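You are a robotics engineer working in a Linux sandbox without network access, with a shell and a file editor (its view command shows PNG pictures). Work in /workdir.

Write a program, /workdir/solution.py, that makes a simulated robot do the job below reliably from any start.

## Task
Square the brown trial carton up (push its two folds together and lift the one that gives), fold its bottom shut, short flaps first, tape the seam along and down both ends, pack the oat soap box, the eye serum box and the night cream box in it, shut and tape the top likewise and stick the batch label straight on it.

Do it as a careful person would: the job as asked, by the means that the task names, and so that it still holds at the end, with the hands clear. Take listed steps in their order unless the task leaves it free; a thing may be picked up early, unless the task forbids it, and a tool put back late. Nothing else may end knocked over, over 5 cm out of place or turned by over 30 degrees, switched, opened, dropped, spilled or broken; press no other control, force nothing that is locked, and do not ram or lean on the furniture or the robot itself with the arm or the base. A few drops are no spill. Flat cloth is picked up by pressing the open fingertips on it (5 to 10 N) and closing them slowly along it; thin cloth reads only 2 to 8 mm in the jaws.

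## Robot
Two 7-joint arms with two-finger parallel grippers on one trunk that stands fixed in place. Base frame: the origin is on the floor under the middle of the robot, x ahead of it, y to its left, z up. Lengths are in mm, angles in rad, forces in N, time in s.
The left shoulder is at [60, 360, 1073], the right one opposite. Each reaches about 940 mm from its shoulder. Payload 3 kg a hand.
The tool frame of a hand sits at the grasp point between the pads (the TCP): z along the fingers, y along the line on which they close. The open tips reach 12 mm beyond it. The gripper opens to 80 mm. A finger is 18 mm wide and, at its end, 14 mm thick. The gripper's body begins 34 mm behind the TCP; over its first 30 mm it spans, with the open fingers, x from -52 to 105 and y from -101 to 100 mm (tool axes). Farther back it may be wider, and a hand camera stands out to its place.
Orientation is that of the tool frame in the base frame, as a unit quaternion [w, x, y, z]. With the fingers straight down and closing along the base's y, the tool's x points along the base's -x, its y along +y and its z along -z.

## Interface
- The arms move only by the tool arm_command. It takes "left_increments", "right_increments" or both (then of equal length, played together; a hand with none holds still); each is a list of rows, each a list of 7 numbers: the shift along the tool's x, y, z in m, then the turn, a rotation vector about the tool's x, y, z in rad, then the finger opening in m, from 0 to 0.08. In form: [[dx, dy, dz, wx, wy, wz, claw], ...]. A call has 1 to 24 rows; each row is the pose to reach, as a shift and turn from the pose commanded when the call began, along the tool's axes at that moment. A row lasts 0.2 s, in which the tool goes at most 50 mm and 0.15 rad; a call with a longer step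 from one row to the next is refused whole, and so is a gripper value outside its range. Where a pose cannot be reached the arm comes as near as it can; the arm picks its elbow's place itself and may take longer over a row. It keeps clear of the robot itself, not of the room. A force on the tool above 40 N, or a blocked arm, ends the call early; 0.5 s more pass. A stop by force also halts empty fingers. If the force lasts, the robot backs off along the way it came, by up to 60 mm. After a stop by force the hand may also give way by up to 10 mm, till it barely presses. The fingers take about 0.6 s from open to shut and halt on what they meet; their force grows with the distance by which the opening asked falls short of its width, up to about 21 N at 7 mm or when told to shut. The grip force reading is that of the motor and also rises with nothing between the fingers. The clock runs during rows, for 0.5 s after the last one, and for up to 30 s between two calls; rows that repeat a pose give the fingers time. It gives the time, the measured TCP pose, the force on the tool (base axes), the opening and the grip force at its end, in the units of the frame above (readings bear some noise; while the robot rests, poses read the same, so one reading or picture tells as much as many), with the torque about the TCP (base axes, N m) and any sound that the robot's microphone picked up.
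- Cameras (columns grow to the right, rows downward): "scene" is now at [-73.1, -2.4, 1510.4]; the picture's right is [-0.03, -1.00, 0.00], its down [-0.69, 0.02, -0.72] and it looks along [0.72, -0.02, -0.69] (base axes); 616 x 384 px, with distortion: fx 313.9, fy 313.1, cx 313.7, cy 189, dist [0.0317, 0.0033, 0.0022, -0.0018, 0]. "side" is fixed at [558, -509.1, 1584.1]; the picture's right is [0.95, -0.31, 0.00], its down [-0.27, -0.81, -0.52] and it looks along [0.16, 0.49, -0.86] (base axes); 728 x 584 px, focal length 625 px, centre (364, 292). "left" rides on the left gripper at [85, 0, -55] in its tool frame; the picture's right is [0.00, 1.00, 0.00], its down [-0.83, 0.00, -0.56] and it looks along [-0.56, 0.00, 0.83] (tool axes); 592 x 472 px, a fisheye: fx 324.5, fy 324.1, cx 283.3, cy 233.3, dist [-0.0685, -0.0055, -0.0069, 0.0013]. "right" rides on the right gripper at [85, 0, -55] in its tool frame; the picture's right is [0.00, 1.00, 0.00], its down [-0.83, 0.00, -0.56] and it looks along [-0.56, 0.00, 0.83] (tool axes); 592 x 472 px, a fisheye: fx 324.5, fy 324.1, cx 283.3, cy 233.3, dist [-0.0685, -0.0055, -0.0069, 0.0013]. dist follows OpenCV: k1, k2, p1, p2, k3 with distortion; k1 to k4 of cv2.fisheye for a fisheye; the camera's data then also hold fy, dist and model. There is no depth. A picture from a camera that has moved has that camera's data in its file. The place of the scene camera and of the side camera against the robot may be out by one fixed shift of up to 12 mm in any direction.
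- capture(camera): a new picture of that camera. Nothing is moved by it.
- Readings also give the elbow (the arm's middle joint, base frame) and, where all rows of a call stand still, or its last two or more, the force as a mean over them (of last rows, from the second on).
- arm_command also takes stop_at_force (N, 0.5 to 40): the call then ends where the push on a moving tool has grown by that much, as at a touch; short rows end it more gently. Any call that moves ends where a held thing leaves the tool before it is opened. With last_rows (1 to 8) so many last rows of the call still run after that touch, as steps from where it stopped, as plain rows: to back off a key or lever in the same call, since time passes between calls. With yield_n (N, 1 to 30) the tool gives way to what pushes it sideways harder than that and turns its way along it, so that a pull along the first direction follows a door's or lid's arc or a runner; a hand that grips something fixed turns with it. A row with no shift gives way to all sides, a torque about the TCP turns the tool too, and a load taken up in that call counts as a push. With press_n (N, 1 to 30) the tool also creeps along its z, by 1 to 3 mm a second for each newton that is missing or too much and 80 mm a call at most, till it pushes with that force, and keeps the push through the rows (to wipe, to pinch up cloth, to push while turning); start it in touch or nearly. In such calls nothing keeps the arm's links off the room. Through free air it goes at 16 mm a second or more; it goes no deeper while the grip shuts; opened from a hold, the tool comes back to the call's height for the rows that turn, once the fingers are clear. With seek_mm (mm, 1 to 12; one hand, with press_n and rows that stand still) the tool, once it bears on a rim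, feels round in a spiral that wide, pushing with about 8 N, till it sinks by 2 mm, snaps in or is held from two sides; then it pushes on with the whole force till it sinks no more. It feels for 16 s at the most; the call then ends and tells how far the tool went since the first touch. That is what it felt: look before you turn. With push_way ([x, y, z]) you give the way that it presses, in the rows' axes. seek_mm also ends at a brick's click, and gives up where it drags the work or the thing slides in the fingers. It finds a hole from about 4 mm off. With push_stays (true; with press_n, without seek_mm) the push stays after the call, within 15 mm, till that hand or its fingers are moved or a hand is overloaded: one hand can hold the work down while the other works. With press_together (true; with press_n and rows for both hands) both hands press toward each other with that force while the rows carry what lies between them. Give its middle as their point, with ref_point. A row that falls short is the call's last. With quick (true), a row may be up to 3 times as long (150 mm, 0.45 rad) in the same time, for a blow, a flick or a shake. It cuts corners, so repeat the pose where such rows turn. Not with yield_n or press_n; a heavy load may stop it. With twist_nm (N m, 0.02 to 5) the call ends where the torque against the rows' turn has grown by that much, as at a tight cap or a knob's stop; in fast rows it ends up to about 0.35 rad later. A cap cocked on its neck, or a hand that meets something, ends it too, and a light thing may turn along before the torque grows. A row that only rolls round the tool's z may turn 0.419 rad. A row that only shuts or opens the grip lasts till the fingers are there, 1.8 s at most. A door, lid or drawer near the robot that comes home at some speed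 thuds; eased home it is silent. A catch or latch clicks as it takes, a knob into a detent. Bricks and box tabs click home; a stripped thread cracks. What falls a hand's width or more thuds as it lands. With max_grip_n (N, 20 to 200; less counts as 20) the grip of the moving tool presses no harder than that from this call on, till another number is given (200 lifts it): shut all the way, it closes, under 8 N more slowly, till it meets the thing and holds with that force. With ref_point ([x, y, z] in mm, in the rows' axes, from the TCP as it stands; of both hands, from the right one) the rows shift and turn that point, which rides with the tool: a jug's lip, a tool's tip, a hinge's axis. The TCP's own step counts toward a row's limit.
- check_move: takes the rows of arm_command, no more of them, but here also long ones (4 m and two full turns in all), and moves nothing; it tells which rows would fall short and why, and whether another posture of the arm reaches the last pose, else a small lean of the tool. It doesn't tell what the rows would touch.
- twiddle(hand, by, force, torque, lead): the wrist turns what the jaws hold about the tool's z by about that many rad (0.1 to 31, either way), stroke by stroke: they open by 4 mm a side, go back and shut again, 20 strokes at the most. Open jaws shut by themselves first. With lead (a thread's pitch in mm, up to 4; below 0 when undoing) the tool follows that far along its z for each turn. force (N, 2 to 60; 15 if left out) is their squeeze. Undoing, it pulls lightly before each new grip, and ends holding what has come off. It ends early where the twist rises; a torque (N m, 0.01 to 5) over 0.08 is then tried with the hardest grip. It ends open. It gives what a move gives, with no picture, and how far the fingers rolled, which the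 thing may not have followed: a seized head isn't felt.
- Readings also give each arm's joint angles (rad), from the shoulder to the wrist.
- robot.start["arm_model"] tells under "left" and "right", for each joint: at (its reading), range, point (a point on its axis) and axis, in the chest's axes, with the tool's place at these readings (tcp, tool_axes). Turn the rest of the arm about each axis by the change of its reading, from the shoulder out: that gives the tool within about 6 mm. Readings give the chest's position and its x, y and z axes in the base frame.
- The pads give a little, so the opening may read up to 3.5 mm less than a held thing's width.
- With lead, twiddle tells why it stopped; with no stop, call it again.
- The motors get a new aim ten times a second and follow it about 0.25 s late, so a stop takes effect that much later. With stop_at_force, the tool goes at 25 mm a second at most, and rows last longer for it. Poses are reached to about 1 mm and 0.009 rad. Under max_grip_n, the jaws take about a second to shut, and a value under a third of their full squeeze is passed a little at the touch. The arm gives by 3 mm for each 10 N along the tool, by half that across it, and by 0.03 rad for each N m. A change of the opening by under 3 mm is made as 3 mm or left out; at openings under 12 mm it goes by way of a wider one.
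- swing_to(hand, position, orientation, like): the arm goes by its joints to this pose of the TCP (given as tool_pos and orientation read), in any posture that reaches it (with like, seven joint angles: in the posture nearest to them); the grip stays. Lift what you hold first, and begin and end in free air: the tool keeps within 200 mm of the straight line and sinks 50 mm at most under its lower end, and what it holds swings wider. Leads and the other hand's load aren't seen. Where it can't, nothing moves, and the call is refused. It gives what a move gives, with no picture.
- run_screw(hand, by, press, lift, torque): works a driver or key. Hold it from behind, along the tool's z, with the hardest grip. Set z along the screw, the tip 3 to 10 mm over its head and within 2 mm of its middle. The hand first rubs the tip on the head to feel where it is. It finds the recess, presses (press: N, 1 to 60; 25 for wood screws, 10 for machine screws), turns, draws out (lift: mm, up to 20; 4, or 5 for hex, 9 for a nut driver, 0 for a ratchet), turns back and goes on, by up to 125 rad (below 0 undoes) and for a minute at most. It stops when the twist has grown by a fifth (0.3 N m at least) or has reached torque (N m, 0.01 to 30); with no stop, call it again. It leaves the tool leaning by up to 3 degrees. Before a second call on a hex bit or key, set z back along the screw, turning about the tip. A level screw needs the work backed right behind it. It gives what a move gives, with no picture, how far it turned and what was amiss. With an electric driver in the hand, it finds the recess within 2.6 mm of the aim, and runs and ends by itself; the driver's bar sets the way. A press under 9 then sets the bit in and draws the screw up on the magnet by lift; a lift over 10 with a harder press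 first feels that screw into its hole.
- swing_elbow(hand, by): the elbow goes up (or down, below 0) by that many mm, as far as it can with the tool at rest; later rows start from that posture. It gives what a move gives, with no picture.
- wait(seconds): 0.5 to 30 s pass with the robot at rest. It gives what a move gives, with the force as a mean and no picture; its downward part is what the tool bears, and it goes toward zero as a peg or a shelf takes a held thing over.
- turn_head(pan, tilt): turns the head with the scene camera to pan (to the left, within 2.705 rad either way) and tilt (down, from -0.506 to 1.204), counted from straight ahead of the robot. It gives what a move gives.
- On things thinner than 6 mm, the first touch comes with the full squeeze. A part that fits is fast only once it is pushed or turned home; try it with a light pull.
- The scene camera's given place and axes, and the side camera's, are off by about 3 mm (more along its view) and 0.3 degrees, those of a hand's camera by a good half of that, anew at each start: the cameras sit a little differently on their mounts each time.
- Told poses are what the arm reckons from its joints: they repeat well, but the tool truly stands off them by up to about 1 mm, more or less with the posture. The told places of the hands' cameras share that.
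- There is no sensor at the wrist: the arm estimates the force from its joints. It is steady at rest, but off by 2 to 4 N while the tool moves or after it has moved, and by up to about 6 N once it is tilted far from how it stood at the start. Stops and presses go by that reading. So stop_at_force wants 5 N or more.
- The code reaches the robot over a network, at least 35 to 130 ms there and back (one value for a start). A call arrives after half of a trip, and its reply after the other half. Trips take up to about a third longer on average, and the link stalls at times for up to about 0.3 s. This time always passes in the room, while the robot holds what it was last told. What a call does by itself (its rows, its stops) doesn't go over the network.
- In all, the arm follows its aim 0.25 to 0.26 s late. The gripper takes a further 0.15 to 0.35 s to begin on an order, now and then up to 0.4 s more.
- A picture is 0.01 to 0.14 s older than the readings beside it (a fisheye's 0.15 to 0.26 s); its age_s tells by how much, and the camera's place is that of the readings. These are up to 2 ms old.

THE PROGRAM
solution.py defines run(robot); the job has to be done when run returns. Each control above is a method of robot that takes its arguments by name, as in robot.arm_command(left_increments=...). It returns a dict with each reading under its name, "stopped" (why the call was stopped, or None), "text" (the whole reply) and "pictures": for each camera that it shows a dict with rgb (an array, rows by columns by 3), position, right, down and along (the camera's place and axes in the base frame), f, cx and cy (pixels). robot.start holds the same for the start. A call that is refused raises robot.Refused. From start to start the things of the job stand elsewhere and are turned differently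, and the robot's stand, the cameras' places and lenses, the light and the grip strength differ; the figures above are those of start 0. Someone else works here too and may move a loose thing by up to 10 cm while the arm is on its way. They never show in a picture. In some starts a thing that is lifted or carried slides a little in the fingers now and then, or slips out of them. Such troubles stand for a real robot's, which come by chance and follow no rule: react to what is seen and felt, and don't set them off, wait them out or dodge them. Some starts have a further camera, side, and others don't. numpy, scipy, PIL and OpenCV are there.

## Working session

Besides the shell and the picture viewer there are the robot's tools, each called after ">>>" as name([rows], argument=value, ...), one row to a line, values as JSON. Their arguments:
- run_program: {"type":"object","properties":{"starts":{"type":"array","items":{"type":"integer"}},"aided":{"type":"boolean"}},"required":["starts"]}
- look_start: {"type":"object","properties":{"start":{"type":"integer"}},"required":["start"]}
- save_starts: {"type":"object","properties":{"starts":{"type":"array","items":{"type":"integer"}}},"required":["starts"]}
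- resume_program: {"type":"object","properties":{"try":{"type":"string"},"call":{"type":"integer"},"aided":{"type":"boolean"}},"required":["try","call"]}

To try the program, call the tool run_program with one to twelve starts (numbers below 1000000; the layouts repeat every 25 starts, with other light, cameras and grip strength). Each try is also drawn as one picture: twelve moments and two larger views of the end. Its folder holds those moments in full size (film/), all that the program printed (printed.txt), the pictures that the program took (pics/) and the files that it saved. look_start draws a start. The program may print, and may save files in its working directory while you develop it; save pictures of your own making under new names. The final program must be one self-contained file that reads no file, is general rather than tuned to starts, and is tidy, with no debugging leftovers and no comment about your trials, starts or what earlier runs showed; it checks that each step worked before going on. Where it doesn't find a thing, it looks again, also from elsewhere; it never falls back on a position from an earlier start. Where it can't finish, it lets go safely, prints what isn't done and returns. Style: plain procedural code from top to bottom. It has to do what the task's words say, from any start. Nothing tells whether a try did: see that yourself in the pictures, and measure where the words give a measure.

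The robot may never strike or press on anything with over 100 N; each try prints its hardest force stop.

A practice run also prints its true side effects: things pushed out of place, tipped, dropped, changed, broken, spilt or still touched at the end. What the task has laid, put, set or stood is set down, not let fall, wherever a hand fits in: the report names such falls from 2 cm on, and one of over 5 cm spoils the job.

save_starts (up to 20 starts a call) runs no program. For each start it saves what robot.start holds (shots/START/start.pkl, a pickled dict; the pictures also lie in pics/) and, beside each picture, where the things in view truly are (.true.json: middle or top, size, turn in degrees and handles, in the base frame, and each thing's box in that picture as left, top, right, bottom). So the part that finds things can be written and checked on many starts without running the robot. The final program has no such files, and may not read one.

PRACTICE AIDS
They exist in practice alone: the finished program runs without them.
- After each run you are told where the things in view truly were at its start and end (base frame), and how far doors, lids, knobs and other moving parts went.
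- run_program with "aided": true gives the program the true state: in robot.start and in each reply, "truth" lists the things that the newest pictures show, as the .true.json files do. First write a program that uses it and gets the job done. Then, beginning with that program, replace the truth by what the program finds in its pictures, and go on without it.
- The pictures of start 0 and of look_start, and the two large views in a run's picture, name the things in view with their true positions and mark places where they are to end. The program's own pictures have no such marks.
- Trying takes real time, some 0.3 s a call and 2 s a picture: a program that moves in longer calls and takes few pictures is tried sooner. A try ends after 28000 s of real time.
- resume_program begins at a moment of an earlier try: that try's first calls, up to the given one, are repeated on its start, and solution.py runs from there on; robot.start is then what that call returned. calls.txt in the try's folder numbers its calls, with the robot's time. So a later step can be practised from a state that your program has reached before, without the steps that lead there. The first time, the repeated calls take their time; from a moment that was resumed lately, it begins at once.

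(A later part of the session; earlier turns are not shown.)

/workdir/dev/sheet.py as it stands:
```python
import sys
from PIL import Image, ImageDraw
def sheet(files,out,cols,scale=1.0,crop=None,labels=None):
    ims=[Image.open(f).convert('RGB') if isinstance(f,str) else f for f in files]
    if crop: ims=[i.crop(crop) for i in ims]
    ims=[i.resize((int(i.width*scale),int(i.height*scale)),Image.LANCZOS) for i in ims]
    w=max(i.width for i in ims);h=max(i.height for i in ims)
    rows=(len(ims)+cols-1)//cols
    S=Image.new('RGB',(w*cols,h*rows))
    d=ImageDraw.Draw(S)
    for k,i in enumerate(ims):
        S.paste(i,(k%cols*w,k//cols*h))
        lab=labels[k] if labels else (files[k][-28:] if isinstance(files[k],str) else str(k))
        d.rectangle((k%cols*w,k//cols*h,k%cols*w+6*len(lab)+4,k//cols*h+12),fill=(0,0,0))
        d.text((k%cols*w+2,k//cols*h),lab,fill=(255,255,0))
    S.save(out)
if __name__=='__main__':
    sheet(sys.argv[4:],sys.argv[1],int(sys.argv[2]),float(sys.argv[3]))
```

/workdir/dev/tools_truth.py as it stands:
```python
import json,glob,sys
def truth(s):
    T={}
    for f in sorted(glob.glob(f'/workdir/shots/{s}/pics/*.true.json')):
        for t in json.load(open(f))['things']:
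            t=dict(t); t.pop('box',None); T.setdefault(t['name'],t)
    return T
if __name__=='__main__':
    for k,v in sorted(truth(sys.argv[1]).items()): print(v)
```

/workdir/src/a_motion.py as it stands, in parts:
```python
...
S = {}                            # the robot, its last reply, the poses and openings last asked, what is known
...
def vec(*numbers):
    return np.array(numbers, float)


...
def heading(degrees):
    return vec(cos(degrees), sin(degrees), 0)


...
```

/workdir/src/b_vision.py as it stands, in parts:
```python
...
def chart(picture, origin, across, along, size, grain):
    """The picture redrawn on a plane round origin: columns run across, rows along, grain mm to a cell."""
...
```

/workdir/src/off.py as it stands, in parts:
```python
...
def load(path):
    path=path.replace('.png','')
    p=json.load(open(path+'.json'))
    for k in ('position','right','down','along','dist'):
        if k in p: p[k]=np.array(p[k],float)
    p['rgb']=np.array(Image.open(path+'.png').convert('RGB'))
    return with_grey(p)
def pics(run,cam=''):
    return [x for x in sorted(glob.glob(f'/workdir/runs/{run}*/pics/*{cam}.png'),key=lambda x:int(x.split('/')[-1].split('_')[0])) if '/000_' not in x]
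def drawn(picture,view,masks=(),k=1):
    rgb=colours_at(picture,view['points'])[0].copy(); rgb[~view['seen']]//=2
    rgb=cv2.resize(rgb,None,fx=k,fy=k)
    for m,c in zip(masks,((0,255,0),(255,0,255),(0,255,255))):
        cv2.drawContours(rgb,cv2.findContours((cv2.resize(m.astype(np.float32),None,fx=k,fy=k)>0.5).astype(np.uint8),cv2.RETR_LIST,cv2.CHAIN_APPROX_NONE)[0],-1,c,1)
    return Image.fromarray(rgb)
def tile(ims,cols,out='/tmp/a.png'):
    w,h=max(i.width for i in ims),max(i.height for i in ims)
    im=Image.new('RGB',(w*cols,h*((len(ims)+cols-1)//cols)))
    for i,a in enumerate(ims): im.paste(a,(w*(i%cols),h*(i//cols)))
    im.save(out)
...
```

```bash
cd /workdir/src; ./mk.py dev '
top=BOTTOM_UP+1.5
def M():
    print("        M", np.round(vec(*S["last"]["left_moment"])@S["aim"]["left"][1]*100))
travel("right", at_the_side(top + 50), top + 70, claw=0)
follow({"right": [at_the_side(top - 5)]}, step=8)
roll((0, top + 60, 10), (-END - 35, top + 50, 0), step=40)
roll((-END - 25, top - 55, 0), step=15); M()
for a in (-127,-125,-123,-121,-117,-110,-100,-90,-80,-70):
    roll((a, top-55, 0),step=4); M()
    n=roll((a, top-47, 0),step=4)+roll((a, top-39, 0),step=4)+roll((a, top-31, 0),step=4); M()
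    if n: break
    roll((a, top-55, 0),step=8)
for k in range(1,6):
    roll((a, top-31+4*k, 0),step=4)
print(S["last"]["text"])
' 058_start0 tape_seam
```

```text
resume 058_start0 call 241
```

>>> resume_program(try="058_start0", call=241)

```text
start 0: the program ran to its end; ended at 549 s after 43 calls; force stops 0; side effects: tc carton back bottom is still touched; tc gun is still touched; picture: runs/060_start0/film.png
truly, at the start (base frame, mm): brown trial carton middle [735.0, 105.0, 732.0], turned -90.0 degrees; oat soap box middle [609.0, -346.0, 745.0], turned 164.0 degrees; brown trial carton inside top [690.0, 105.0, 808.0], turned -90.0 degrees; eye serum box middle [826.0, -206.0, 747.0], turned -142.0 degrees; night cream box middle [751.0, -374.0, 750.0], turned -60.0 degrees; batch label middle [675.0, 315.0, 805.0], turned -90.0 degrees; label feeder middle [701.0, 315.0, 767.0], turned -90.0 degrees; brown trial carton left bottom flap middle [650.0, 140.0, 738.0], turned to 0.0 degrees (shut 90.0, open 0.0); brown trial carton left wall middle [735.0, 140.0, 738.0], turned to 2.0 degrees (shut 90.0, open 0.0); brown trial carton front bottom flap middle [646.0, 105.0, 732.0], turned to 0.0 degrees (shut 90.0, open 0.0); blue tape gun middle [764.0, 469.0, 759.0], turned 10.0 degrees; brown trial carton left top flap middle [820.0, 140.0, 738.0], turned to 0.0 degrees (shut 90.0, open 0.0); brown trial carton right bottom flap middle [650.0, -80.0, 734.0], turned to -0.0 degrees (shut 90.0, open 0.0); brown trial carton back bottom flap middle [646.0, -45.0, 741.0], turned to 0.0 degrees (shut 90.0, open 0.0); brown trial carton front top flap middle [824.0, 105.0, 732.0], turned to 0.0 degrees (shut 90.0, open 0.0); brown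 trial carton right wall middle [735.0, -80.0, 734.0], turned to 2.0 degrees (shut 90.0, open 0.0)
truly, at the end (base frame, mm): brown trial carton middle [612.0, 119.0, 856.0], turned -142.0 degrees; oat soap box middle [625.0, -514.0, 745.0], turned 180.0 degrees; eye serum box middle [815.0, -514.0, 747.0], turned -180.0 degrees; night cream box middle [715.0, -514.0, 750.0], turned -90.0 degrees; batch label middle [675.0, 315.0, 805.0], turned -90.0 degrees; brown trial carton back bottom flap middle [680.0, 26.0, 907.0], turned to 90.3 degrees (shut 90.0, open 0.0); brown trial carton back wall middle [703.0, -5.0, 856.0], turned to 91.4 degrees (shut 90.0, open 0.0); blue tape gun middle [534.0, -39.0, 1040.0], turned -136.0 degrees; brown trial carton left bottom flap middle [715.0, 103.0, 903.0], turned to 90.0 degrees (shut 90.0, open 0.0); brown trial carton right bottom flap middle [600.0, 12.0, 903.0], turned to 90.0 degrees (shut 90.0, open 0.0); brown trial carton front bottom flap middle [635.0, 89.0, 907.0], turned to 90.2 degrees (shut 90.0, open 0.0); brown trial carton left wall middle [746.0, 126.0, 856.0], turned to 88.6 degrees (shut 90.0, open 0.0); brown trial carton right wall middle [569.0, -11.0, 856.0], turned to 88.6 degrees (shut 90.0, open 0.0); brown trial carton back top flap middle [703.0, -4.0, 768.0], turned to 1.1 degrees (shut 90.0, open 0.0); brown trial carton right top flap middle [569.0, -11.0, 772.0], turned to -0.0 degrees (shut 90.0, open 0.0); brown trial carton front top flap middle [612.0, 119.0, 768.0], turned to 0.6 degrees (shut 90.0, open 0.0)
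truly, parts that move: brown trial carton left bottom flap turns from 90 (shut) to 0 (open) degrees: 0 at the start, 0 to 90 on the way, 90 at the end; brown trial carton left wall turns from 90 (shut) to 0 (open) degrees: 2 at the start, 2 to 88.7 on the way, 88.6 at the end; brown trial carton front bottom flap turns from 90 (shut) to 0 (open) degrees: 0 at the start, 0 to 90.3 on the way, 90.2 at the end; brown trial carton left top flap turns from 90 (shut) to 0 (open) degrees: 0 at the start, 0 to 0 on the way, 0 at the end; brown trial carton right bottom flap turns from 90 (shut) to 0 (open) degrees: -0 at the start, -0 to 90 on the way, 90 at the end; brown trial carton back bottom flap turns from 90 (shut) to 0 (open) degrees: 0 at the start, 0 to 90.3 on the way, 90.3 at the end; brown trial carton front top flap turns from 90 (shut) to 0 (open) degrees: 0 at the start, 0 to 0.6 on the way, 0.6 at the end; brown trial carton right wall turns from 90 (shut) to 0 (open) degrees: 2 at the start, 2 to 88.7 on the way, 88.6 at the end
head pan, tilt: [0.0, 0.798]
END @284 t=549.0 real=90
```

```bash
cd /workdir; ./lg | grep -v '^    T' | cut -c1-170
```

```text
    roller @244 [-148.4   -0.2  959.1] aim [-148.   -0.  959.] F [ 2.8  3.  -4.1] g22.0 R [-5.8 -0.6 17.9] []
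    roller @245 [-138.     0.1  854.2] aim [-138.    0.  854.] F [ 2.   2.6 -1.6] g22.0 R [-6.  -0.4 18.2] []
        M [-26.   2.  -4.]
    roller @246 [-128.5    1.1  854. ] aim [-127.    0.  854.] F [ 1.   1.5 -2.4] g22.0 R [-5.3 -0.8 17.4] []
        M [-24.  15. -32.]
    roller @247 [-128.4    0.5  861.9] aim [-127.    0.  862.] F [ 1.2  2.  -3.1] g22.0 R [-5.5 -0.7 17.9] []
    roller @248 [-128.5    0.2  870.1] aim [-127.    0.  870.] F [ 2.1  1.  -4.7] g22.0 R [-5.3 -0.8 17.6] []
    roller @249 [-128.5    0.4  878.8] aim [-127.    0.  878.] F [-0.   0.1 -5.2] g22.0 R [-5.5 -1.  17.7] []
        M [-12.  28. -37.]
    roller @250 [-128.7    0.2  853.6] aim [-127.    0.  854.] F [-0.5  0.5 -1. ] g22.0 R [-5.3 -0.4 18.1] []
    roller @251 [-128.3    0.6  853.9] aim [-125.   -0.  854.] F [-2.9  1.4 -0.9] g22.0 R [-5.  -0.7 17.4] []
        M [ -2.  -8. -56.]
    roller @252 [-127.3    1.   862.3] aim [-125.   -0.  862.] F [-1.3  2.2 -2.5] g22.0 R [-5.  -0.9 17.7] []
    roller @253 [-127.7    0.3  870.1] aim [-125.   -0.  870.] F [-1.7  3.  -2.1] g22.0 R [-5.1 -0.6 17.9] []
    roller @254 [-127.1   -0.2  878.3] aim [-125.   -0.  878.] F [-1.9  3.7 -3.6] g22.0 R [-4.5 -1.  17.1] []
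        M [  4.  13. -48.]
    roller @255 [-127.1    0.4  853.5] aim [-125.   -0.  854.] F [ 0.9  1.1 -0.9] g22.0 R [-4.8 -0.6 17.8] []
    roller @256 [-125.9    0.4  853.9] aim [-123.    0.  854.] F [-0.8  1.  -2. ] g22.0 R [-5.1 -0.8 18.1] []
        M [-15.  -1. -56.]
    roller @257 [-125.8    0.5  861.5] aim [-123.    0.  862.] F [ 0.4  2.3 -4. ] g22.0 R [-4.7 -1.  17.6] []
    roller @258 [-125.9    0.7  870.4] aim [-123.    0.  870.] F [-0.4  2.4 -3.9] g22.0 R [-4.7 -0.9 17.7] []
    roller @259 [-125.9   -0.   877.8] aim [-123.    0.  878.] F [-1.2  3.3 -4.7] g22.0 R [-4.5 -0.9 17.8] []
        M [-13.  21. -67.]
    roller @260 [-125.1   -0.1  854.2] aim [-123.    0.  854.] F [-0.8  0.4 -1. ] g22.0 R [-4.4 -0.6 17.7] []
    roller @261 [-124.8   -0.1  853.6] aim [-121.   -0.  854.] F [-1.1  1.1 -0.9] g22.0 R [-4.3 -0.7 17.7] []
        M [-11.  -8. -57.]
    roller @262 [-124.5    0.4  861.3] aim [-121.   -0.  862.] F [-1.3  2.6 -3.6] g22.2 R [-4.3 -0.7 17.8] []
    roller @263 [-124.4    0.6  869.3] aim [-121.   -0.  870.] F [ 0.3  2.  -4. ] g22.2 R [-4.2 -0.8 17.5] []
    roller @264 [-124.4    0.7  877.6] aim [-121.   -0.  878.] F [ 0.2  2.8 -4. ] g22.2 R [-4.1 -1.1 17.3] []
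        M [-29.  10. -62.]
    roller @265 [-124.1    0.5  854.7] aim [-121.   -0.  854.] F [-0.9  2.5 -2.3] g22.2 R [-4.2 -0.8 17.6] []
    roller @266 [-121.6    0.5  854. ] aim [-117.   -0.  854.] F [-1.6  2.7 -2.7] g22.2 R [-4.2 -0.9 17.7] []
        M [-19.  -1. -73.]
    roller @267 [-121.     0.4  861.9] aim [-117.   -0.  862.] F [-1.7  3.1 -4.6] g22.2 R [-4.1 -0.6 18. ] []
    roller @268 [-121.1    0.3  870. ] aim [-117.   -0.  870.] F [ 0.1  1.6 -5.6] g22.2 R [-3.8 -0.8 17.6] []
    roller @269 [-120.7    0.7  877.9] aim [-117.   -0.  878.] F [ 0.   2.1 -4.3] g22.2 R [-3.7 -0.8 17.4] []
        M [-35.  28. -60.]
    roller @270 [-120.5    0.4  853.9] aim [-117.   -0.  854.] F [-0.7  1.9 -1.1] g22.2 R [-3.8 -0.8 17.5] []
    roller @271 [-114.8    0.1  853.5] aim [-110.    0.  854.] F [-1.8  1.6 -2.1] g23.0 R [-3.9 -1.  17.5] []
        M [-19.  17. -74.]
    roller @272 [-114.5    1.   860.4] aim [-110.    0.  862.] F [-1.6  1.7 -3.9] g23.0 R [-3.4 -0.9 17.3] []
    roller @273 [-114.5    0.3  870. ] aim [-110.    0.  870.] F [-1.7  0.9 -3.6] g23.0 R [-3.1 -1.1 17. ] []
    roller @274 [-114.3    0.3  877.1] aim [-110.    0.  878.] F [-3.4  1.4 -2.6] g23.0 R [-2.9 -0.8 17.2] []
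        M [  7.  -8. -64.]
    roller @275 [-113.8   -0.1  854. ] aim [-110.    0.  854.] F [-1.5  2.7  0. ] g23.0 R [-3.4 -0.6 17.7] []
    roller @276 [-105.5   -0.4  853.6] aim [-100.   -0.  854.] F [-2.8  0.5 -2.2] g23.8 R [-3.5 -0.8 17.8] []
        M [-11.  12. -87.]
    roller @277 [-104.8    0.4  861.6] aim [-100.   -0.  862.] F [-1.4  1.3 -3.6] g23.9 R [-3.5 -1.1 18. ] []
    roller @278 [-104.9    0.6  869.1] aim [-100.   -0.  870.] F [-0.3  2.2 -2.8] g23.9 R [-3.1 -0.9 17.7] ['rip']
    roller @279 [-104.5    0.9  877.3] aim [-100.   -0.  878.] F [-3.   1.4 -3.5] g23.9 R [-3.  -1.1 17.7] ['rip']
        M [-11.   9. -73.]
    roller @280 [-104.8    0.6  881.4] aim [-100.   -0.  882.] F [-1.4  2.9 -2.8] g23.9 R [-2.9 -1.1 17.5] []
    roller @281 [-104.8    0.5  885. ] aim [-100.   -0.  886.] F [-2.8  3.2 -4.2] g23.9 R [-2.9 -1.1 17.7] []
    roller @282 [-104.5    0.5  889.7] aim [-100.   -0.  890.] F [-1.6  2.4 -4.3] g23.9 R [-2.7 -1.  17.6] []
    roller @283 [-104.7    0.7  893.2] aim [-100.   -0.  894.] F [-0.6  1.1 -4.4] g23.9 R [-2.8 -1.  17.8] []
    roller @284 [-104.2    0.3  897.4] aim [-100.   -0.  898.] F [-1.4  0.7 -2.9] g23.9 R [-2.7 -1.  17.5] []
time_s: 549.0
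left_tool_pos: [563.0, -36.6, 1089.4]
left_orientation: [0.314, 0.639, -0.304, 0.633]
left_wrist_force: [-1.5, -0.3, -2.9]
left_moment: [-0.58, 0.62, -0.34]
left_finger_gap: 23.9
left_gripper_force: 20.7
left_joint angles: [0.257, 0.068, 0.358, 2.279, 2.733, 0.805, 0.284]
left_elbow: [148.1, 306.8, 1383.1]
right_tool_pos: [697.7, 6.5, 923.1]
right_orientation: [-0.2, 0.793, -0.473, -0.327]
right_wrist_force: [-1.5, -2.4, 17.5]
right_moment: [0.09, 0.2, 0.13]
right_finger_gap: 0.0
right_gripper_force: 16.3
right_joint angles: [-0.035, 0.927, 0.581, 1.292, 0.36, 1.145, -1.873]
right_elbow: [356.0, -324.9, 1208.0]
left joints allow a turn about the tool's z of: [3.84, -1.745]
chest position: [-0.5, -0.1, 1073.1]
chest axes: [[1.0, 0.0, 0.0005], [0.0, 1.0, 0.0001], [-0.0005, -0.0001, 1.0]]
head pan, tilt: [0.0, 0.798]
END @284 t=549.0 real=90
```

```bash
cd /workdir/src; cat > /tmp/t.py <<'E'
exec(open('/workdir/src/off.py').read())
S['front'],S['edge']=556,-575
ims=[]
for n,g in (('246',(718,443.7,10.8)),('255',(708.8,492.9,11.5))):
    p=load(f'/workdir/runs/058_start0/pics/{n}_left.png')
    h=heading(g[2]); 
    for z in (785,):
        view=chart(p, vec(g[0],g[1],z)+80*h, -h, heading(g[2]+90),(190,110),0.3)
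        im=drawn(p,view)
        d=ImageDraw.Draw(im)
        for x in range(-260,111,20):
            c=(x+80+190)/0.3; d.line([c,0,c,8],fill='red'); d.text((c,10),str(x),fill='red')
        for y in range(-100,101,20):
            r=(y+110)/0.3; d.line([0,r,8,r],fill='red'); d.text((10,r),str(y),fill='red')
        ims.append(im)
tile(ims[1:],1)
E
python3 /tmp/t.py; python3 dev/sheet.py /tmp/b.png 1 1.5 ../runs/058_start0/pics/278_side.png 2>/dev/null || python3 ../dev/sheet.py /tmp/b.png 1 1.5 ../runs/058_start0/pics/278_side.png
```

```text
(no output)
```

View /tmp/a.png

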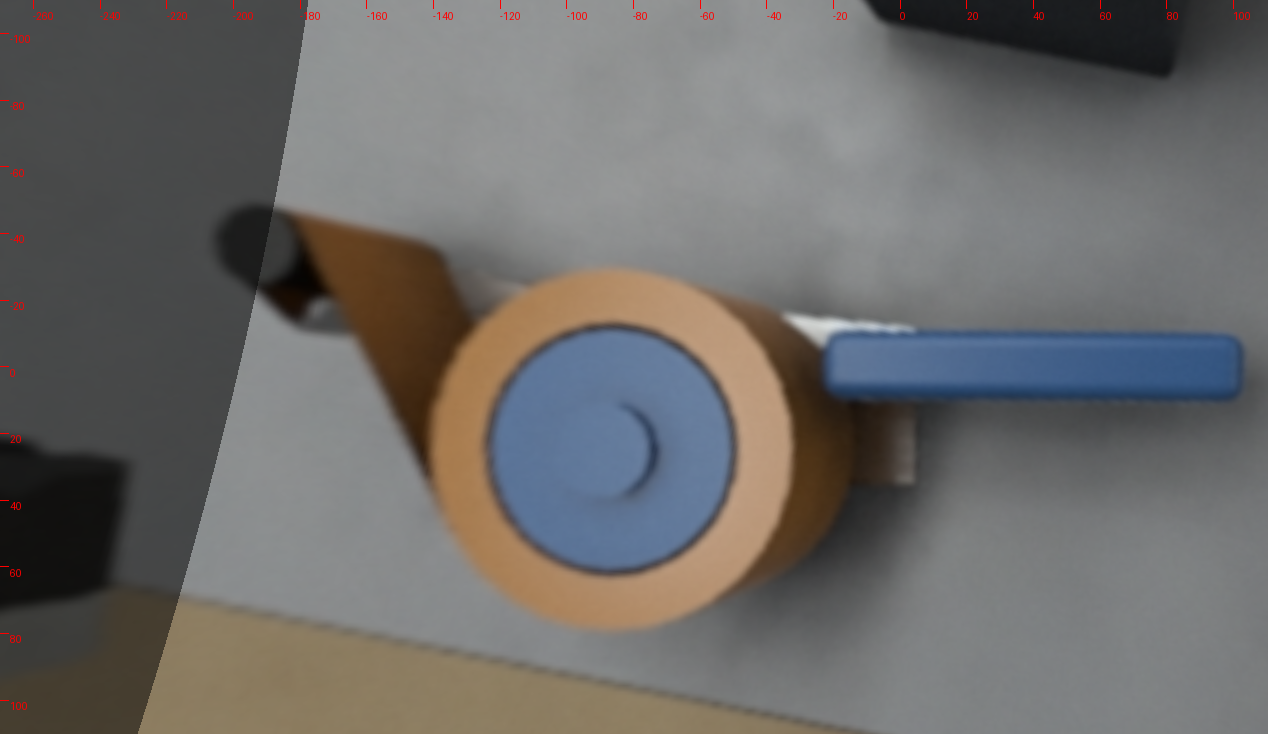

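View /tmp/b.png

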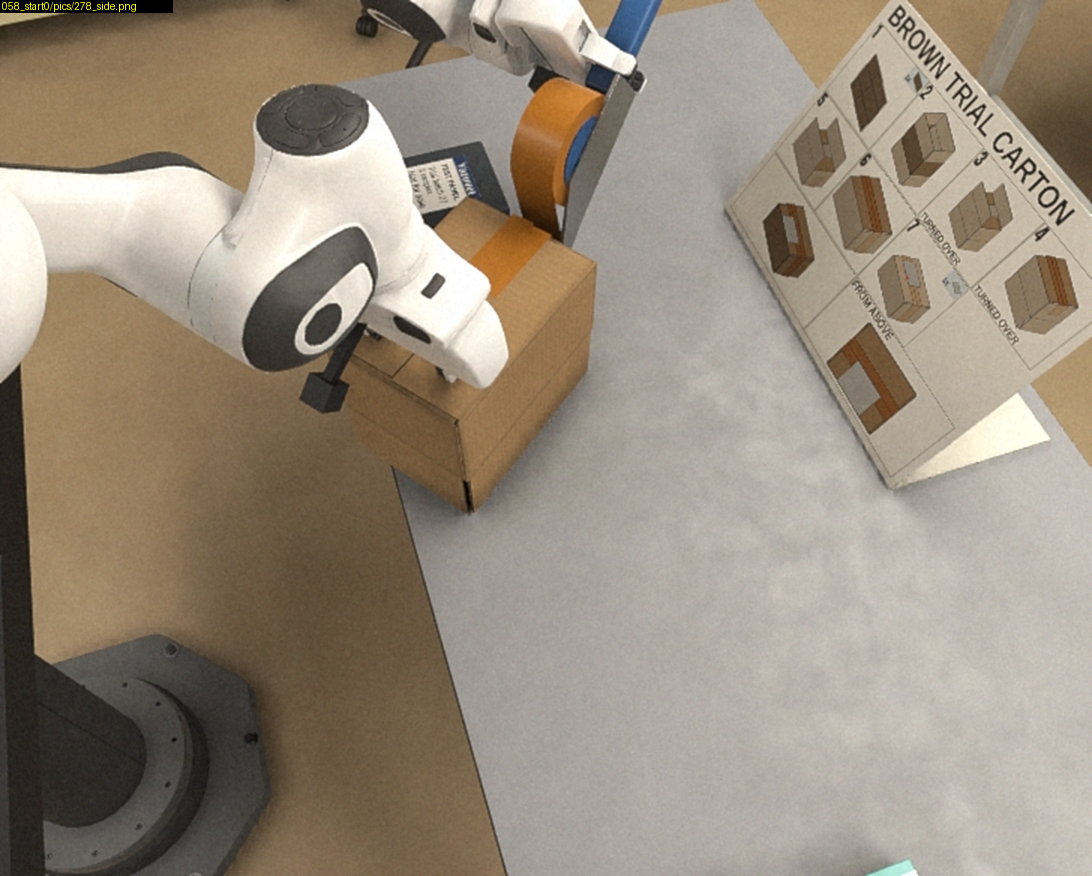

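```bash
cd /workdir/src; ./mk.py dev '
top=BOTTOM_UP+1.5
def M():
    print("        M", np.round(vec(*S["last"]["left_moment"])@S["aim"]["left"][1]*100))
travel("right", at_the_side(top + 50), top + 70, claw=0)
follow({"right": [at_the_side(top - 5)]}, step=8)
roll((0, top + 60, 10), (-END - 35, top + 50, 0), step=40)
roll((-END - 25, top - 55, 0), step=15); M()
for a in (-124,-119,-110,-100,-85):
    n=roll((a, top-55, 0),step=4); M()
    n+=roll((-END-45, top-55, 0),(-END-45, top+5, 0),step=12); snapshot("scene")
    if n: break
    roll((-END-25, top-55, 0),(a, top-55, 0),step=8)
    n=roll((a, top-15, 0),step=4); M()
    n+=roll((-END-45, top-15, 0),(-END-45, top+5, 0),step=12); snapshot("scene")
    if n: break
    roll((-END-25, top-55, 0),step=12)
roll((-END-45, top+60, 0),step=12); snapshot("scene")
' 058_start0 tape_seam
```

```text
resume 058_start0 call 241
```

>>> resume_program(try="058_start0", call=241)

```text
start 0: the program ran to its end; ended at 513 s after 6 calls; force stops 0; side effects: tc carton back bottom is still touched; tc gun is still touched; picture: runs/061_start0/film.png
truly, at the start (base frame, mm): brown trial carton middle [735.0, 105.0, 732.0], turned -90.0 degrees; oat soap box middle [609.0, -346.0, 745.0], turned 164.0 degrees; brown trial carton inside top [690.0, 105.0, 808.0], turned -90.0 degrees; eye serum box middle [826.0, -206.0, 747.0], turned -142.0 degrees; night cream box middle [751.0, -374.0, 750.0], turned -60.0 degrees; batch label middle [675.0, 315.0, 805.0], turned -90.0 degrees; label feeder middle [701.0, 315.0, 767.0], turned -90.0 degrees; brown trial carton left bottom flap middle [650.0, 140.0, 738.0], turned to 0.0 degrees (shut 90.0, open 0.0); brown trial carton left wall middle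 [735.0, 140.0, 738.0], turned to 2.0 degrees (shut 90.0, open 0.0); brown trial carton front bottom flap middle [646.0, 105.0, 732.0], turned to 0.0 degrees (shut 90.0, open 0.0); blue tape gun middle [764.0, 469.0, 759.0], turned 10.0 degrees; brown trial carton left top flap middle [820.0, 140.0, 738.0], turned to 0.0 degrees (shut 90.0, open 0.0); brown trial carton right bottom flap middle [650.0, -80.0, 734.0], turned to -0.0 degrees (shut 90.0, open 0.0); brown trial carton back bottom flap middle [646.0, -45.0, 741.0], turned to 0.0 degrees (shut 90.0, open 0.0); brown trial carton front top flap middle [824.0, 105.0, 732.0], turned to 0.0 degrees (shut 90.0, open 0.0); brown trial carton right wall middle [735.0, -80.0, 734.0], turned to 2.0 degrees (shut 90.0, open 0.0)
truly, at the end (base frame, mm): brown trial carton middle [611.0, 119.0, 856.0], turned -142.0 degrees; oat soap box middle [625.0, -514.0, 745.0], turned 180.0 degrees; eye serum box middle [815.0, -514.0, 747.0], turned -180.0 degrees; night cream box middle [715.0, -514.0, 750.0], turned -90.0 degrees; batch label middle [675.0, 315.0, 805.0], turned -90.0 degrees; brown trial carton back bottom flap middle [679.0, 25.0, 907.0], turned to 90.3 degrees (shut 90.0, open 0.0); brown trial carton back wall middle [703.0, -5.0, 856.0], turned to 91.3 degrees (shut 90.0, open 0.0); blue tape gun middle [503.0, -63.0, 995.0], turned -34.0 degrees; brown trial carton left bottom flap middle [715.0, 102.0, 903.0], turned to 90.0 degrees (shut 90.0, open 0.0); brown trial carton right bottom flap middle [599.0, 11.0, 903.0], turned to 90.0 degrees (shut 90.0, open 0.0); brown trial carton front bottom flap middle [634.0, 88.0, 907.0], turned to 90.3 degrees (shut 90.0, open 0.0); brown trial carton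 left wall middle [745.0, 125.0, 856.0], turned to 88.7 degrees (shut 90.0, open 0.0); brown trial carton right wall middle [568.0, -12.0, 856.0], turned to 88.7 degrees (shut 90.0, open 0.0); brown trial carton back top flap middle [702.0, -4.0, 768.0], turned to 1.2 degrees (shut 90.0, open 0.0); brown trial carton right top flap middle [568.0, -12.0, 772.0], turned to -0.0 degrees (shut 90.0, open 0.0); brown trial carton front top flap middle [611.0, 118.0, 768.0], turned to 0.5 degrees (shut 90.0, open 0.0)
truly, parts that move: brown trial carton left bottom flap turns from 90 (shut) to 0 (open) degrees: 0 at the start, 0 to 90 on the way, 90 at the end; brown trial carton left wall turns from 90 (shut) to 0 (open) degrees: 2 at the start, 2 to 88.7 on the way, 88.7 at the end; brown trial carton front bottom flap turns from 90 (shut) to 0 (open) degrees: 0 at the start, 0 to 90.3 on the way, 90.3 at the end; brown trial carton left top flap turns from 90 (shut) to 0 (open) degrees: 0 at the start, 0 to 0 on the way, 0 at the end; brown trial carton right bottom flap turns from 90 (shut) to 0 (open) degrees: -0 at the start, -0 to 90 on the way, 90 at the end; brown trial carton back bottom flap turns from 90 (shut) to 0 (open) degrees: 0 at the start, 0 to 90.3 on the way, 90.3 at the end; brown trial carton front top flap turns from 90 (shut) to 0 (open) degrees: 0 at the start, 0 to 0.5 on the way, 0.5 at the end; brown trial carton right wall turns from 90 (shut) to 0 (open) degrees: 2 at the start, 2 to 88.7 on the way, 88.7 at the end

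END @247 t=513.4 real=20
```

```bash
cd /workdir; ./lg | grep -v '^    T' | cut -c1-150; cat > /tmp/t.py <<'E'
exec(open('/workdir/src/off.py').read())
P=pics('061','scene')[-11:]
tile([Image.open(f).crop((250,130,400,270)).resize((375,350),Image.BICUBIC) for f in P],4)
print([f[-13:] for f in P])
E
python3 /tmp/t.py
```

```text
    roller @244 [-148.4   -0.2  959.1] aim [-148.   -0.  959.] F [ 2.8  3.  -4.1] g22.0 R [-5.8 -0.6 17.9] []
    roller @245 [-138.     0.3  854.2] aim [-138.    0.  854.] F [ 1.8  2.4 -1.1] g22.0 R [-5.6 -0.5 17.7] []
        M [-26.  -4.  -5.]
    roller @246 [-127.6    0.6  853.9] aim [-124.   -0.  854.] F [-1.   2.1 -2.1] g22.0 R [-5.3 -0.6 17.8] []
        M [-14.  11. -58.]
   !! 247 ['left hand out of reach, approached as far as the arm can: row 3 (row 3: joint 5 at its end (1 is at the shoulder); short by 10.0 mm and 0.
DEV EXC 247     ~~~~~~^^^^^^^^^^^^^^^^^^^^^^^^^^^^^^^^^^^^^^^^^^^^^^^^^^^^^^^^^^^^^^^^^^^
  File "solution.py", line 215, in follow
    need(why is None, f"a move was stopped ({why})")
    ~~~~^^^^^^^^^^^^^^^^^^^^^^^^^^^^^^^^^^^^^^^^^^^^
  File "solution.py", line 160, in need
    raise RuntimeError(trouble)
RuntimeError: a move was stopped (out of reach)

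END @247 t=513.4 real=20Traceback (most recent call last):
  File "/tmp/t.py", line 3, in <module>
    tile([Image.open(f).crop((250,130,400,270)).resize((375,350),Image.BICUBIC) for f in P],4)
    ~~~~^^^^^^^^^^^^^^^^^^^^^^^^^^^^^^^^^^^^^^^^^^^^^^^^^^^^^^^^^^^^^^^^^^^^^^^^^^^^^^^^^^^^^^
  File "<string>", line 25, in tile
ValueError: max() iterable argument is empty
```

View /tmp/a.png

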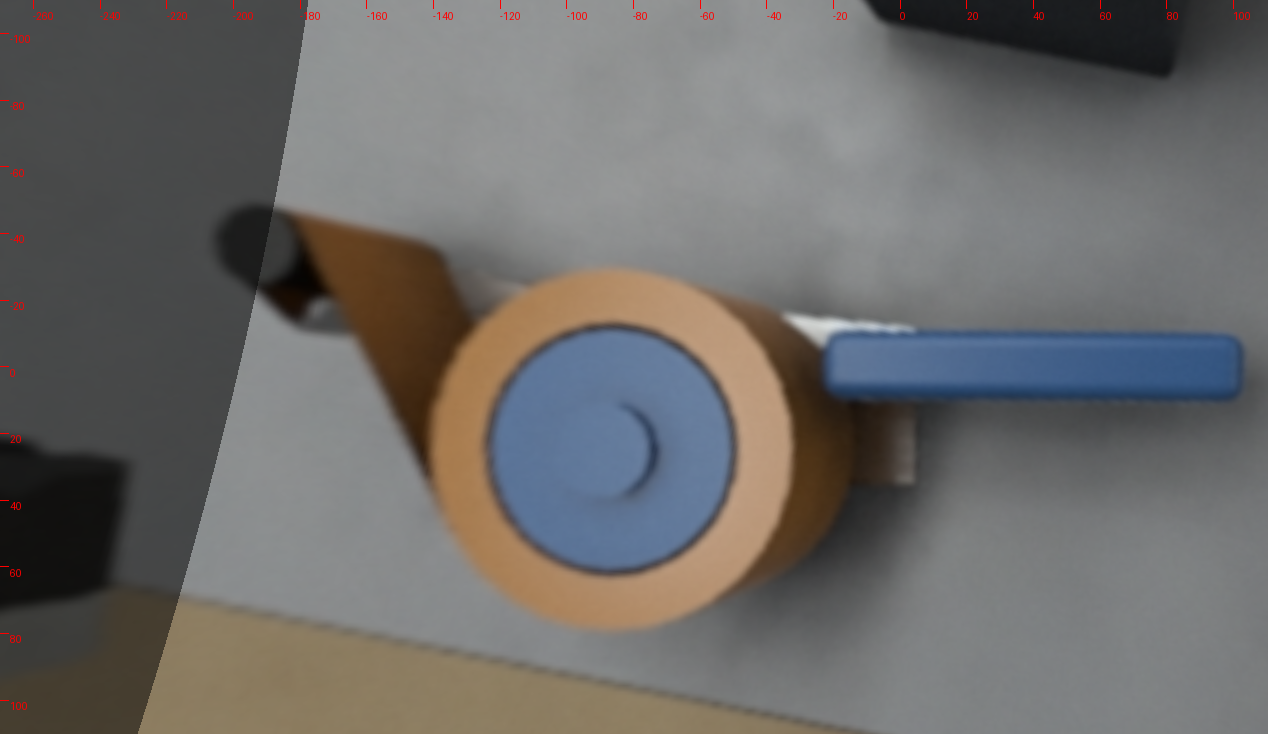

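```bash
cd /workdir/src; ./mk.py dev '
top=BOTTOM_UP+1.5
def M():
    print("        M", np.round(vec(*S["last"]["left_moment"])@S["aim"]["left"][1]*100))
travel("right", at_the_side(top + 50), top + 70, claw=0)
follow({"right": [at_the_side(top - 5)]}, step=8)
roll((0, top + 60, 10), (-END - 35, top + 50, 0), step=40)
roll((-END - 25, top - 55, 0), step=15); M()
for a in (-124,-119,-110,-100,-85):
    n=roll((a, top-55, 0),step=4); M()
    n+=roll((-END-25, top-55, 0),(-END-45, top-55, 8),(-END-45, top+25, 8),step=12); snapshot("scene")
    if n: break
    roll((-END-45, top-55, 8),(-END-25, top-55, 0),(a, top-55, 0),step=10)
    n=roll((a, top-15, 0),step=4); M()
    n+=roll((-END-25, top-15, 0),(-END-45, top+25, 8),step=12); snapshot("scene")
    if n: break
    roll((-END-45, top-55, 8),(-END-25, top-55, 0),step=12)
roll((-END-45, top+80, 8),step=12); snapshot("scene")
' 058_start0 tape_seam
```

```text
resume 058_start0 call 241
```

>>> resume_program(try="058_start0", call=241)

```text
start 0: the program ran to its end; ended at 589 s after 45 calls; force stops 0; side effects: tc carton back bottom is still touched; tc gun is still touched; picture: runs/062_start0/film.png
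truly, at the start (base frame, mm): brown trial carton middle [735.0, 105.0, 732.0], turned -90.0 degrees; oat soap box middle [609.0, -346.0, 745.0], turned 164.0 degrees; brown trial carton inside top [690.0, 105.0, 808.0], turned -90.0 degrees; eye serum box middle [826.0, -206.0, 747.0], turned -142.0 degrees; night cream box middle [751.0, -374.0, 750.0], turned -60.0 degrees; batch label middle [675.0, 315.0, 805.0], turned -90.0 degrees; label feeder middle [701.0, 315.0, 767.0], turned -90.0 degrees; brown trial carton left bottom flap middle [650.0, 140.0, 738.0], turned to 0.0 degrees (shut 90.0, open 0.0); brown trial carton left wall middle [735.0, 140.0, 738.0], turned to 2.0 degrees (shut 90.0, open 0.0); brown trial carton front bottom flap middle [646.0, 105.0, 732.0], turned to 0.0 degrees (shut 90.0, open 0.0); blue tape gun middle [764.0, 469.0, 759.0], turned 10.0 degrees; brown trial carton left top flap middle [820.0, 140.0, 738.0], turned to 0.0 degrees (shut 90.0, open 0.0); brown trial carton right bottom flap middle [650.0, -80.0, 734.0], turned to -0.0 degrees (shut 90.0, open 0.0); brown trial carton back bottom flap middle [646.0, -45.0, 741.0], turned to 0.0 degrees (shut 90.0, open 0.0); brown trial carton front top flap middle [824.0, 105.0, 732.0], turned to 0.0 degrees (shut 90.0, open 0.0); brown trial carton right wall middle [735.0, -80.0, 734.0], turned to 2.0 degrees (shut 90.0, open 0.0)
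truly, at the end (base frame, mm): brown trial carton middle [612.0, 119.0, 856.0], turned -142.0 degrees; oat soap box middle [625.0, -514.0, 745.0], turned 180.0 degrees; brown trial carton inside top [659.0, 58.0, 901.0], turned -142.0 degrees; eye serum box middle [815.0, -514.0, 747.0], turned -180.0 degrees; night cream box middle [715.0, -514.0, 750.0], turned -90.0 degrees; batch label middle [675.0, 315.0, 805.0], turned -90.0 degrees; brown trial carton back bottom flap middle [680.0, 26.0, 907.0], turned to 90.3 degrees (shut 90.0, open 0.0); brown trial carton back wall middle [703.0, -4.0, 856.0], turned to 91.3 degrees (shut 90.0, open 0.0); blue tape gun middle [509.0, -59.0, 1119.0], turned -130.0 degrees; brown trial carton left bottom flap middle [715.0, 103.0, 903.0], turned to 90.0 degrees (shut 90.0, open 0.0); brown trial carton right bottom flap middle [600.0, 12.0, 903.0], turned to 90.0 degrees (shut 90.0, open 0.0); brown trial carton front bottom flap middle [635.0, 89.0, 907.0], turned to 90.1 degrees (shut 90.0, open 0.0); brown trial carton left wall middle [746.0, 126.0, 856.0], turned to 88.7 degrees (shut 90.0, open 0.0); brown trial carton right wall middle [569.0, -11.0, 856.0], turned to 88.7 degrees (shut 90.0, open 0.0); brown trial carton back top flap middle [703.0, -4.0, 768.0], turned to 1.1 degrees (shut 90.0, open 0.0); brown trial carton right top flap middle [569.0, -11.0, 772.0], turned to -0.0 degrees (shut 90.0, open 0.0)
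truly, parts that move: brown trial carton left bottom flap turns from 90 (shut) to 0 (open) degrees: 0 at the start, 0 to 90 on the way, 90 at the end; brown trial carton left wall turns from 90 (shut) to 0 (open) degrees: 2 at the start, 2 to 88.7 on the way, 88.7 at the end; brown trial carton front bottom flap turns from 90 (shut) to 0 (open) degrees: 0 at the start, 0 to 90.3 on the way, 90.1 at the end; brown trial carton left top flap turns from 90 (shut) to 0 (open) degrees: 0 at the start, 0 to 0 on the way, 0 at the end; brown trial carton right bottom flap turns from 90 (shut) to 0 (open) degrees: -0 at the start, -0 to 90 on the way, 90 at the end; brown trial carton back bottom flap turns from 90 (shut) to 0 (open) degrees: 0 at the start, 0 to 90.3 on the way, 90.3 at the end; brown trial carton front top flap turns from 90 (shut) to 0 (open) degrees: 0 at the start, 0 to 0 on the way, 0 at the end; brown trial carton right wall turns from 90 (shut) to 0 (open) degrees: 2 at the start, 2 to 88.7 on the way, 88.7 at the end
    roller @285 [-157.6    0.   990.1] aim [-158.7    0.   989. ] F [ 2.   2.2 -2.6] g22.0 R [-2.5 -1.2 17.9] ['snap']
END @286 t=589.0 real=158
```

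```bash
cd /workdir; ./lg | grep -v '^    T' | cut -c1-150; cat > /tmp/t.py <<'E'
exec(open('/workdir/src/off.py').read())
P=pics('062','scene')[-11:]
tile([Image.open(f).crop((250,130,400,270)).resize((300,280),Image.BICUBIC) for f in P],4,'/tmp/c.png')
print([f[-13:] for f in P])
E
python3 /tmp/t.py
```

```text
    roller @244 [-148.4   -0.2  959.1] aim [-148.   -0.  959.] F [ 2.8  3.  -4.1] g22.0 R [-5.8 -0.6 17.9] []
    roller @245 [-138.     0.3  854.2] aim [-138.    0.  854.] F [ 1.8  2.4 -1.1] g22.0 R [-5.6 -0.5 17.7] []
        M [-26.  -4.  -5.]
    roller @246 [-127.6    0.6  853.9] aim [-124.   -0.  854.] F [-1.   2.1 -2.1] g22.0 R [-5.3 -0.6 17.8] []
        M [-14.  11. -58.]
    roller @247 [-158.8    0.7  934.8] aim [-158.7    0.   934. ] F [ 1.8  0.5 -4.3] g22.0 R [-4.9 -0.9 17.4] []
    roller @249 [-128.2    0.3  853.3] aim [-124.   -0.  854.] F [-1.1  3.1 -3.1] g22.0 R [-5.1 -0.8 17.6] []
    roller @250 [-127.4    0.3  894.1] aim [-124.   -0.  894.] F [-0.   2.6 -4. ] g22.0 R [-4.8 -0.8 17.7] []
        M [-21.  17. -46.]
    roller @251 [-157.3    0.8  934.1] aim [-158.7    0.   934. ] F [ 2.2  2.  -4.1] g22.0 R [-4.6 -0.8 17.3] []
    roller @253 [-138.2   -0.2  854.4] aim [-138.    0.  854.] F [ 1.9  2.2 -1.8] g22.0 R [-4.7 -0.9 17.5] []
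    roller @254 [-124.2    0.4  853.6] aim [-119.    0.  854.] F [-1.   1.2 -2.9] g22.2 R [-4.3 -0.7 17.9] []
        M [-30.  23. -61.]
    roller @255 [-158.6    0.6  934.9] aim [-158.7    0.   934. ] F [ 2.4  2.1 -3.5] g22.0 R [-5.  -0.7 18.3] []
    roller @257 [-124.6   -0.5  853.4] aim [-119.    0.  854.] F [-2.5  2.3 -3.7] g22.0 R [-4.2 -1.1 17.4] []
    roller @258 [-124.2   -0.1  893.3] aim [-119.    0.  894.] F [-0.9  1.2 -2.3] g22.2 R [-3.8 -1.  17.5] []
        M [-21.  -4. -63.]
    roller @259 [-158.3   -0.   934.3] aim [-158.7    0.   934. ] F [ 3.1  2.4 -2.8] g22.0 R [-3.9 -1.  17.2] []
    roller @261 [-138.1    0.3  853.7] aim [-138.    0.  854.] F [ 0.3  1.8 -0.8] g22.0 R [-3.8 -1.  17.4] []
    roller @262 [-116.8   -0.1  853.5] aim [-110.    0.  854.] F [-1.   2.3 -2.1] g22.6 R [-3.5 -0.7 17.5] []
        M [-24.   2. -87.]
    roller @263 [-158.1    0.6  935.5] aim [-158.7    0.   934. ] F [ 0.4  2.5 -3.7] g22.0 R [-3.6 -1.  17.3] []
    roller @265 [-115.9    0.9  853.9] aim [-110.    0.  854.] F [-2.1  1.7 -2.4] g22.8 R [-3.7 -0.9 18.2] []
    roller @266 [-115.3    1.   893.3] aim [-110.    0.  894.] F [-1.1  2.3 -3.2] g22.8 R [-3.5 -0.8 18.1] []
        M [-16.   7. -73.]
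    roller @267 [-157.9    0.2  934.7] aim [-158.7    0.   934. ] F [ 2.   1.7 -2.3] g22.0 R [-3.7 -0.8 18.1] []
    roller @269 [-137.9    0.6  854.7] aim [-138.    0.  854.] F [ 3.3  2.5 -1.4] g22.0 R [-3.3 -0.7 17.9] []
    roller @270 [-104.7    0.   854.4] aim [-100.   -0.  854.] F [-1.5  2.3 -1.4] g23.9 R [-2.9 -1.1 17.8] []
        M [-19.  -5. -80.]
    roller @271 [-157.9    0.   934.2] aim [-158.7    0.   934. ] F [ 4.4  1.6 -3.5] g22.0 R [-3.1 -1.1 17.8] []
    roller @273 [-105.8   -0.1  853.4] aim [-100.   -0.  854.] F [-2.2  2.  -2.5] g23.8 R [-3.2 -1.2 18.2] []
    roller @274 [-105.     0.6  893.3] aim [-100.   -0.  894.] F [-3.3  2.2 -3.8] g23.8 R [-2.6 -1.2 17.8] []
        M [ -8.  -3. -73.]
    roller @275 [-157.2   -0.6  934.4] aim [-158.7    0.   934. ] F [ 1.5  2.  -4.3] g22.0 R [-2.7 -1.2 17.6] []
    roller @277 [-137.5    0.3  854.2] aim [-138.    0.  854.] F [ 4.1  2.4 -1.9] g22.0 R [-3.6 -1.  18.6] []
    roller @278 [-91.2  -0.4 853.6] aim [-85.  -0. 854.] F [-3.5  2.1 -3.9] g25.1 R [-2.5 -1.2 17.6] []
        M [ -6.  39. -87.]
    roller @279 [-157.7   -0.3  934.7] aim [-158.7    0.   934. ] F [ 2.8  1.5 -3.7] g22.0 R [-2.5 -1.2 17.6] []
    roller @281 [-91.8   0.6 853. ] aim [-85.  -0. 854.] F [-2.4  3.  -1. ] g25.1 R [-2.2 -1.  17.9] []
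    roller @282 [-91.3   0.8 893.6] aim [-85.  -0. 894.] F [-1.5  1.7 -5.2] g25.1 R [-2.  -1.1 17.7] ['rip']
        M [-28.  15. -81.]
    roller @283 [-157.9   -0.6  934.3] aim [-158.7    0.   934. ] F [ 1.3  1.4 -2.6] g22.0 R [-3.2 -1.  18.6] []
   ** 285 heard: snap
    roller @285 [-157.6    0.   990.1] aim [-158.7    0.   989. ] F [ 2.   2.2 -2.6] g22.0 R [-2.5 -1.2 17.9] ['snap']
END @286 t=589.0 real=158
['292_scene.png', '296_scene.png', '300_scene.png', '304_scene.png', '308_scene.png', '312_scene.png', '316_scene.png', '320_scene.png', '324_scene.png', '328_scene.png', '330_scene.png']
```

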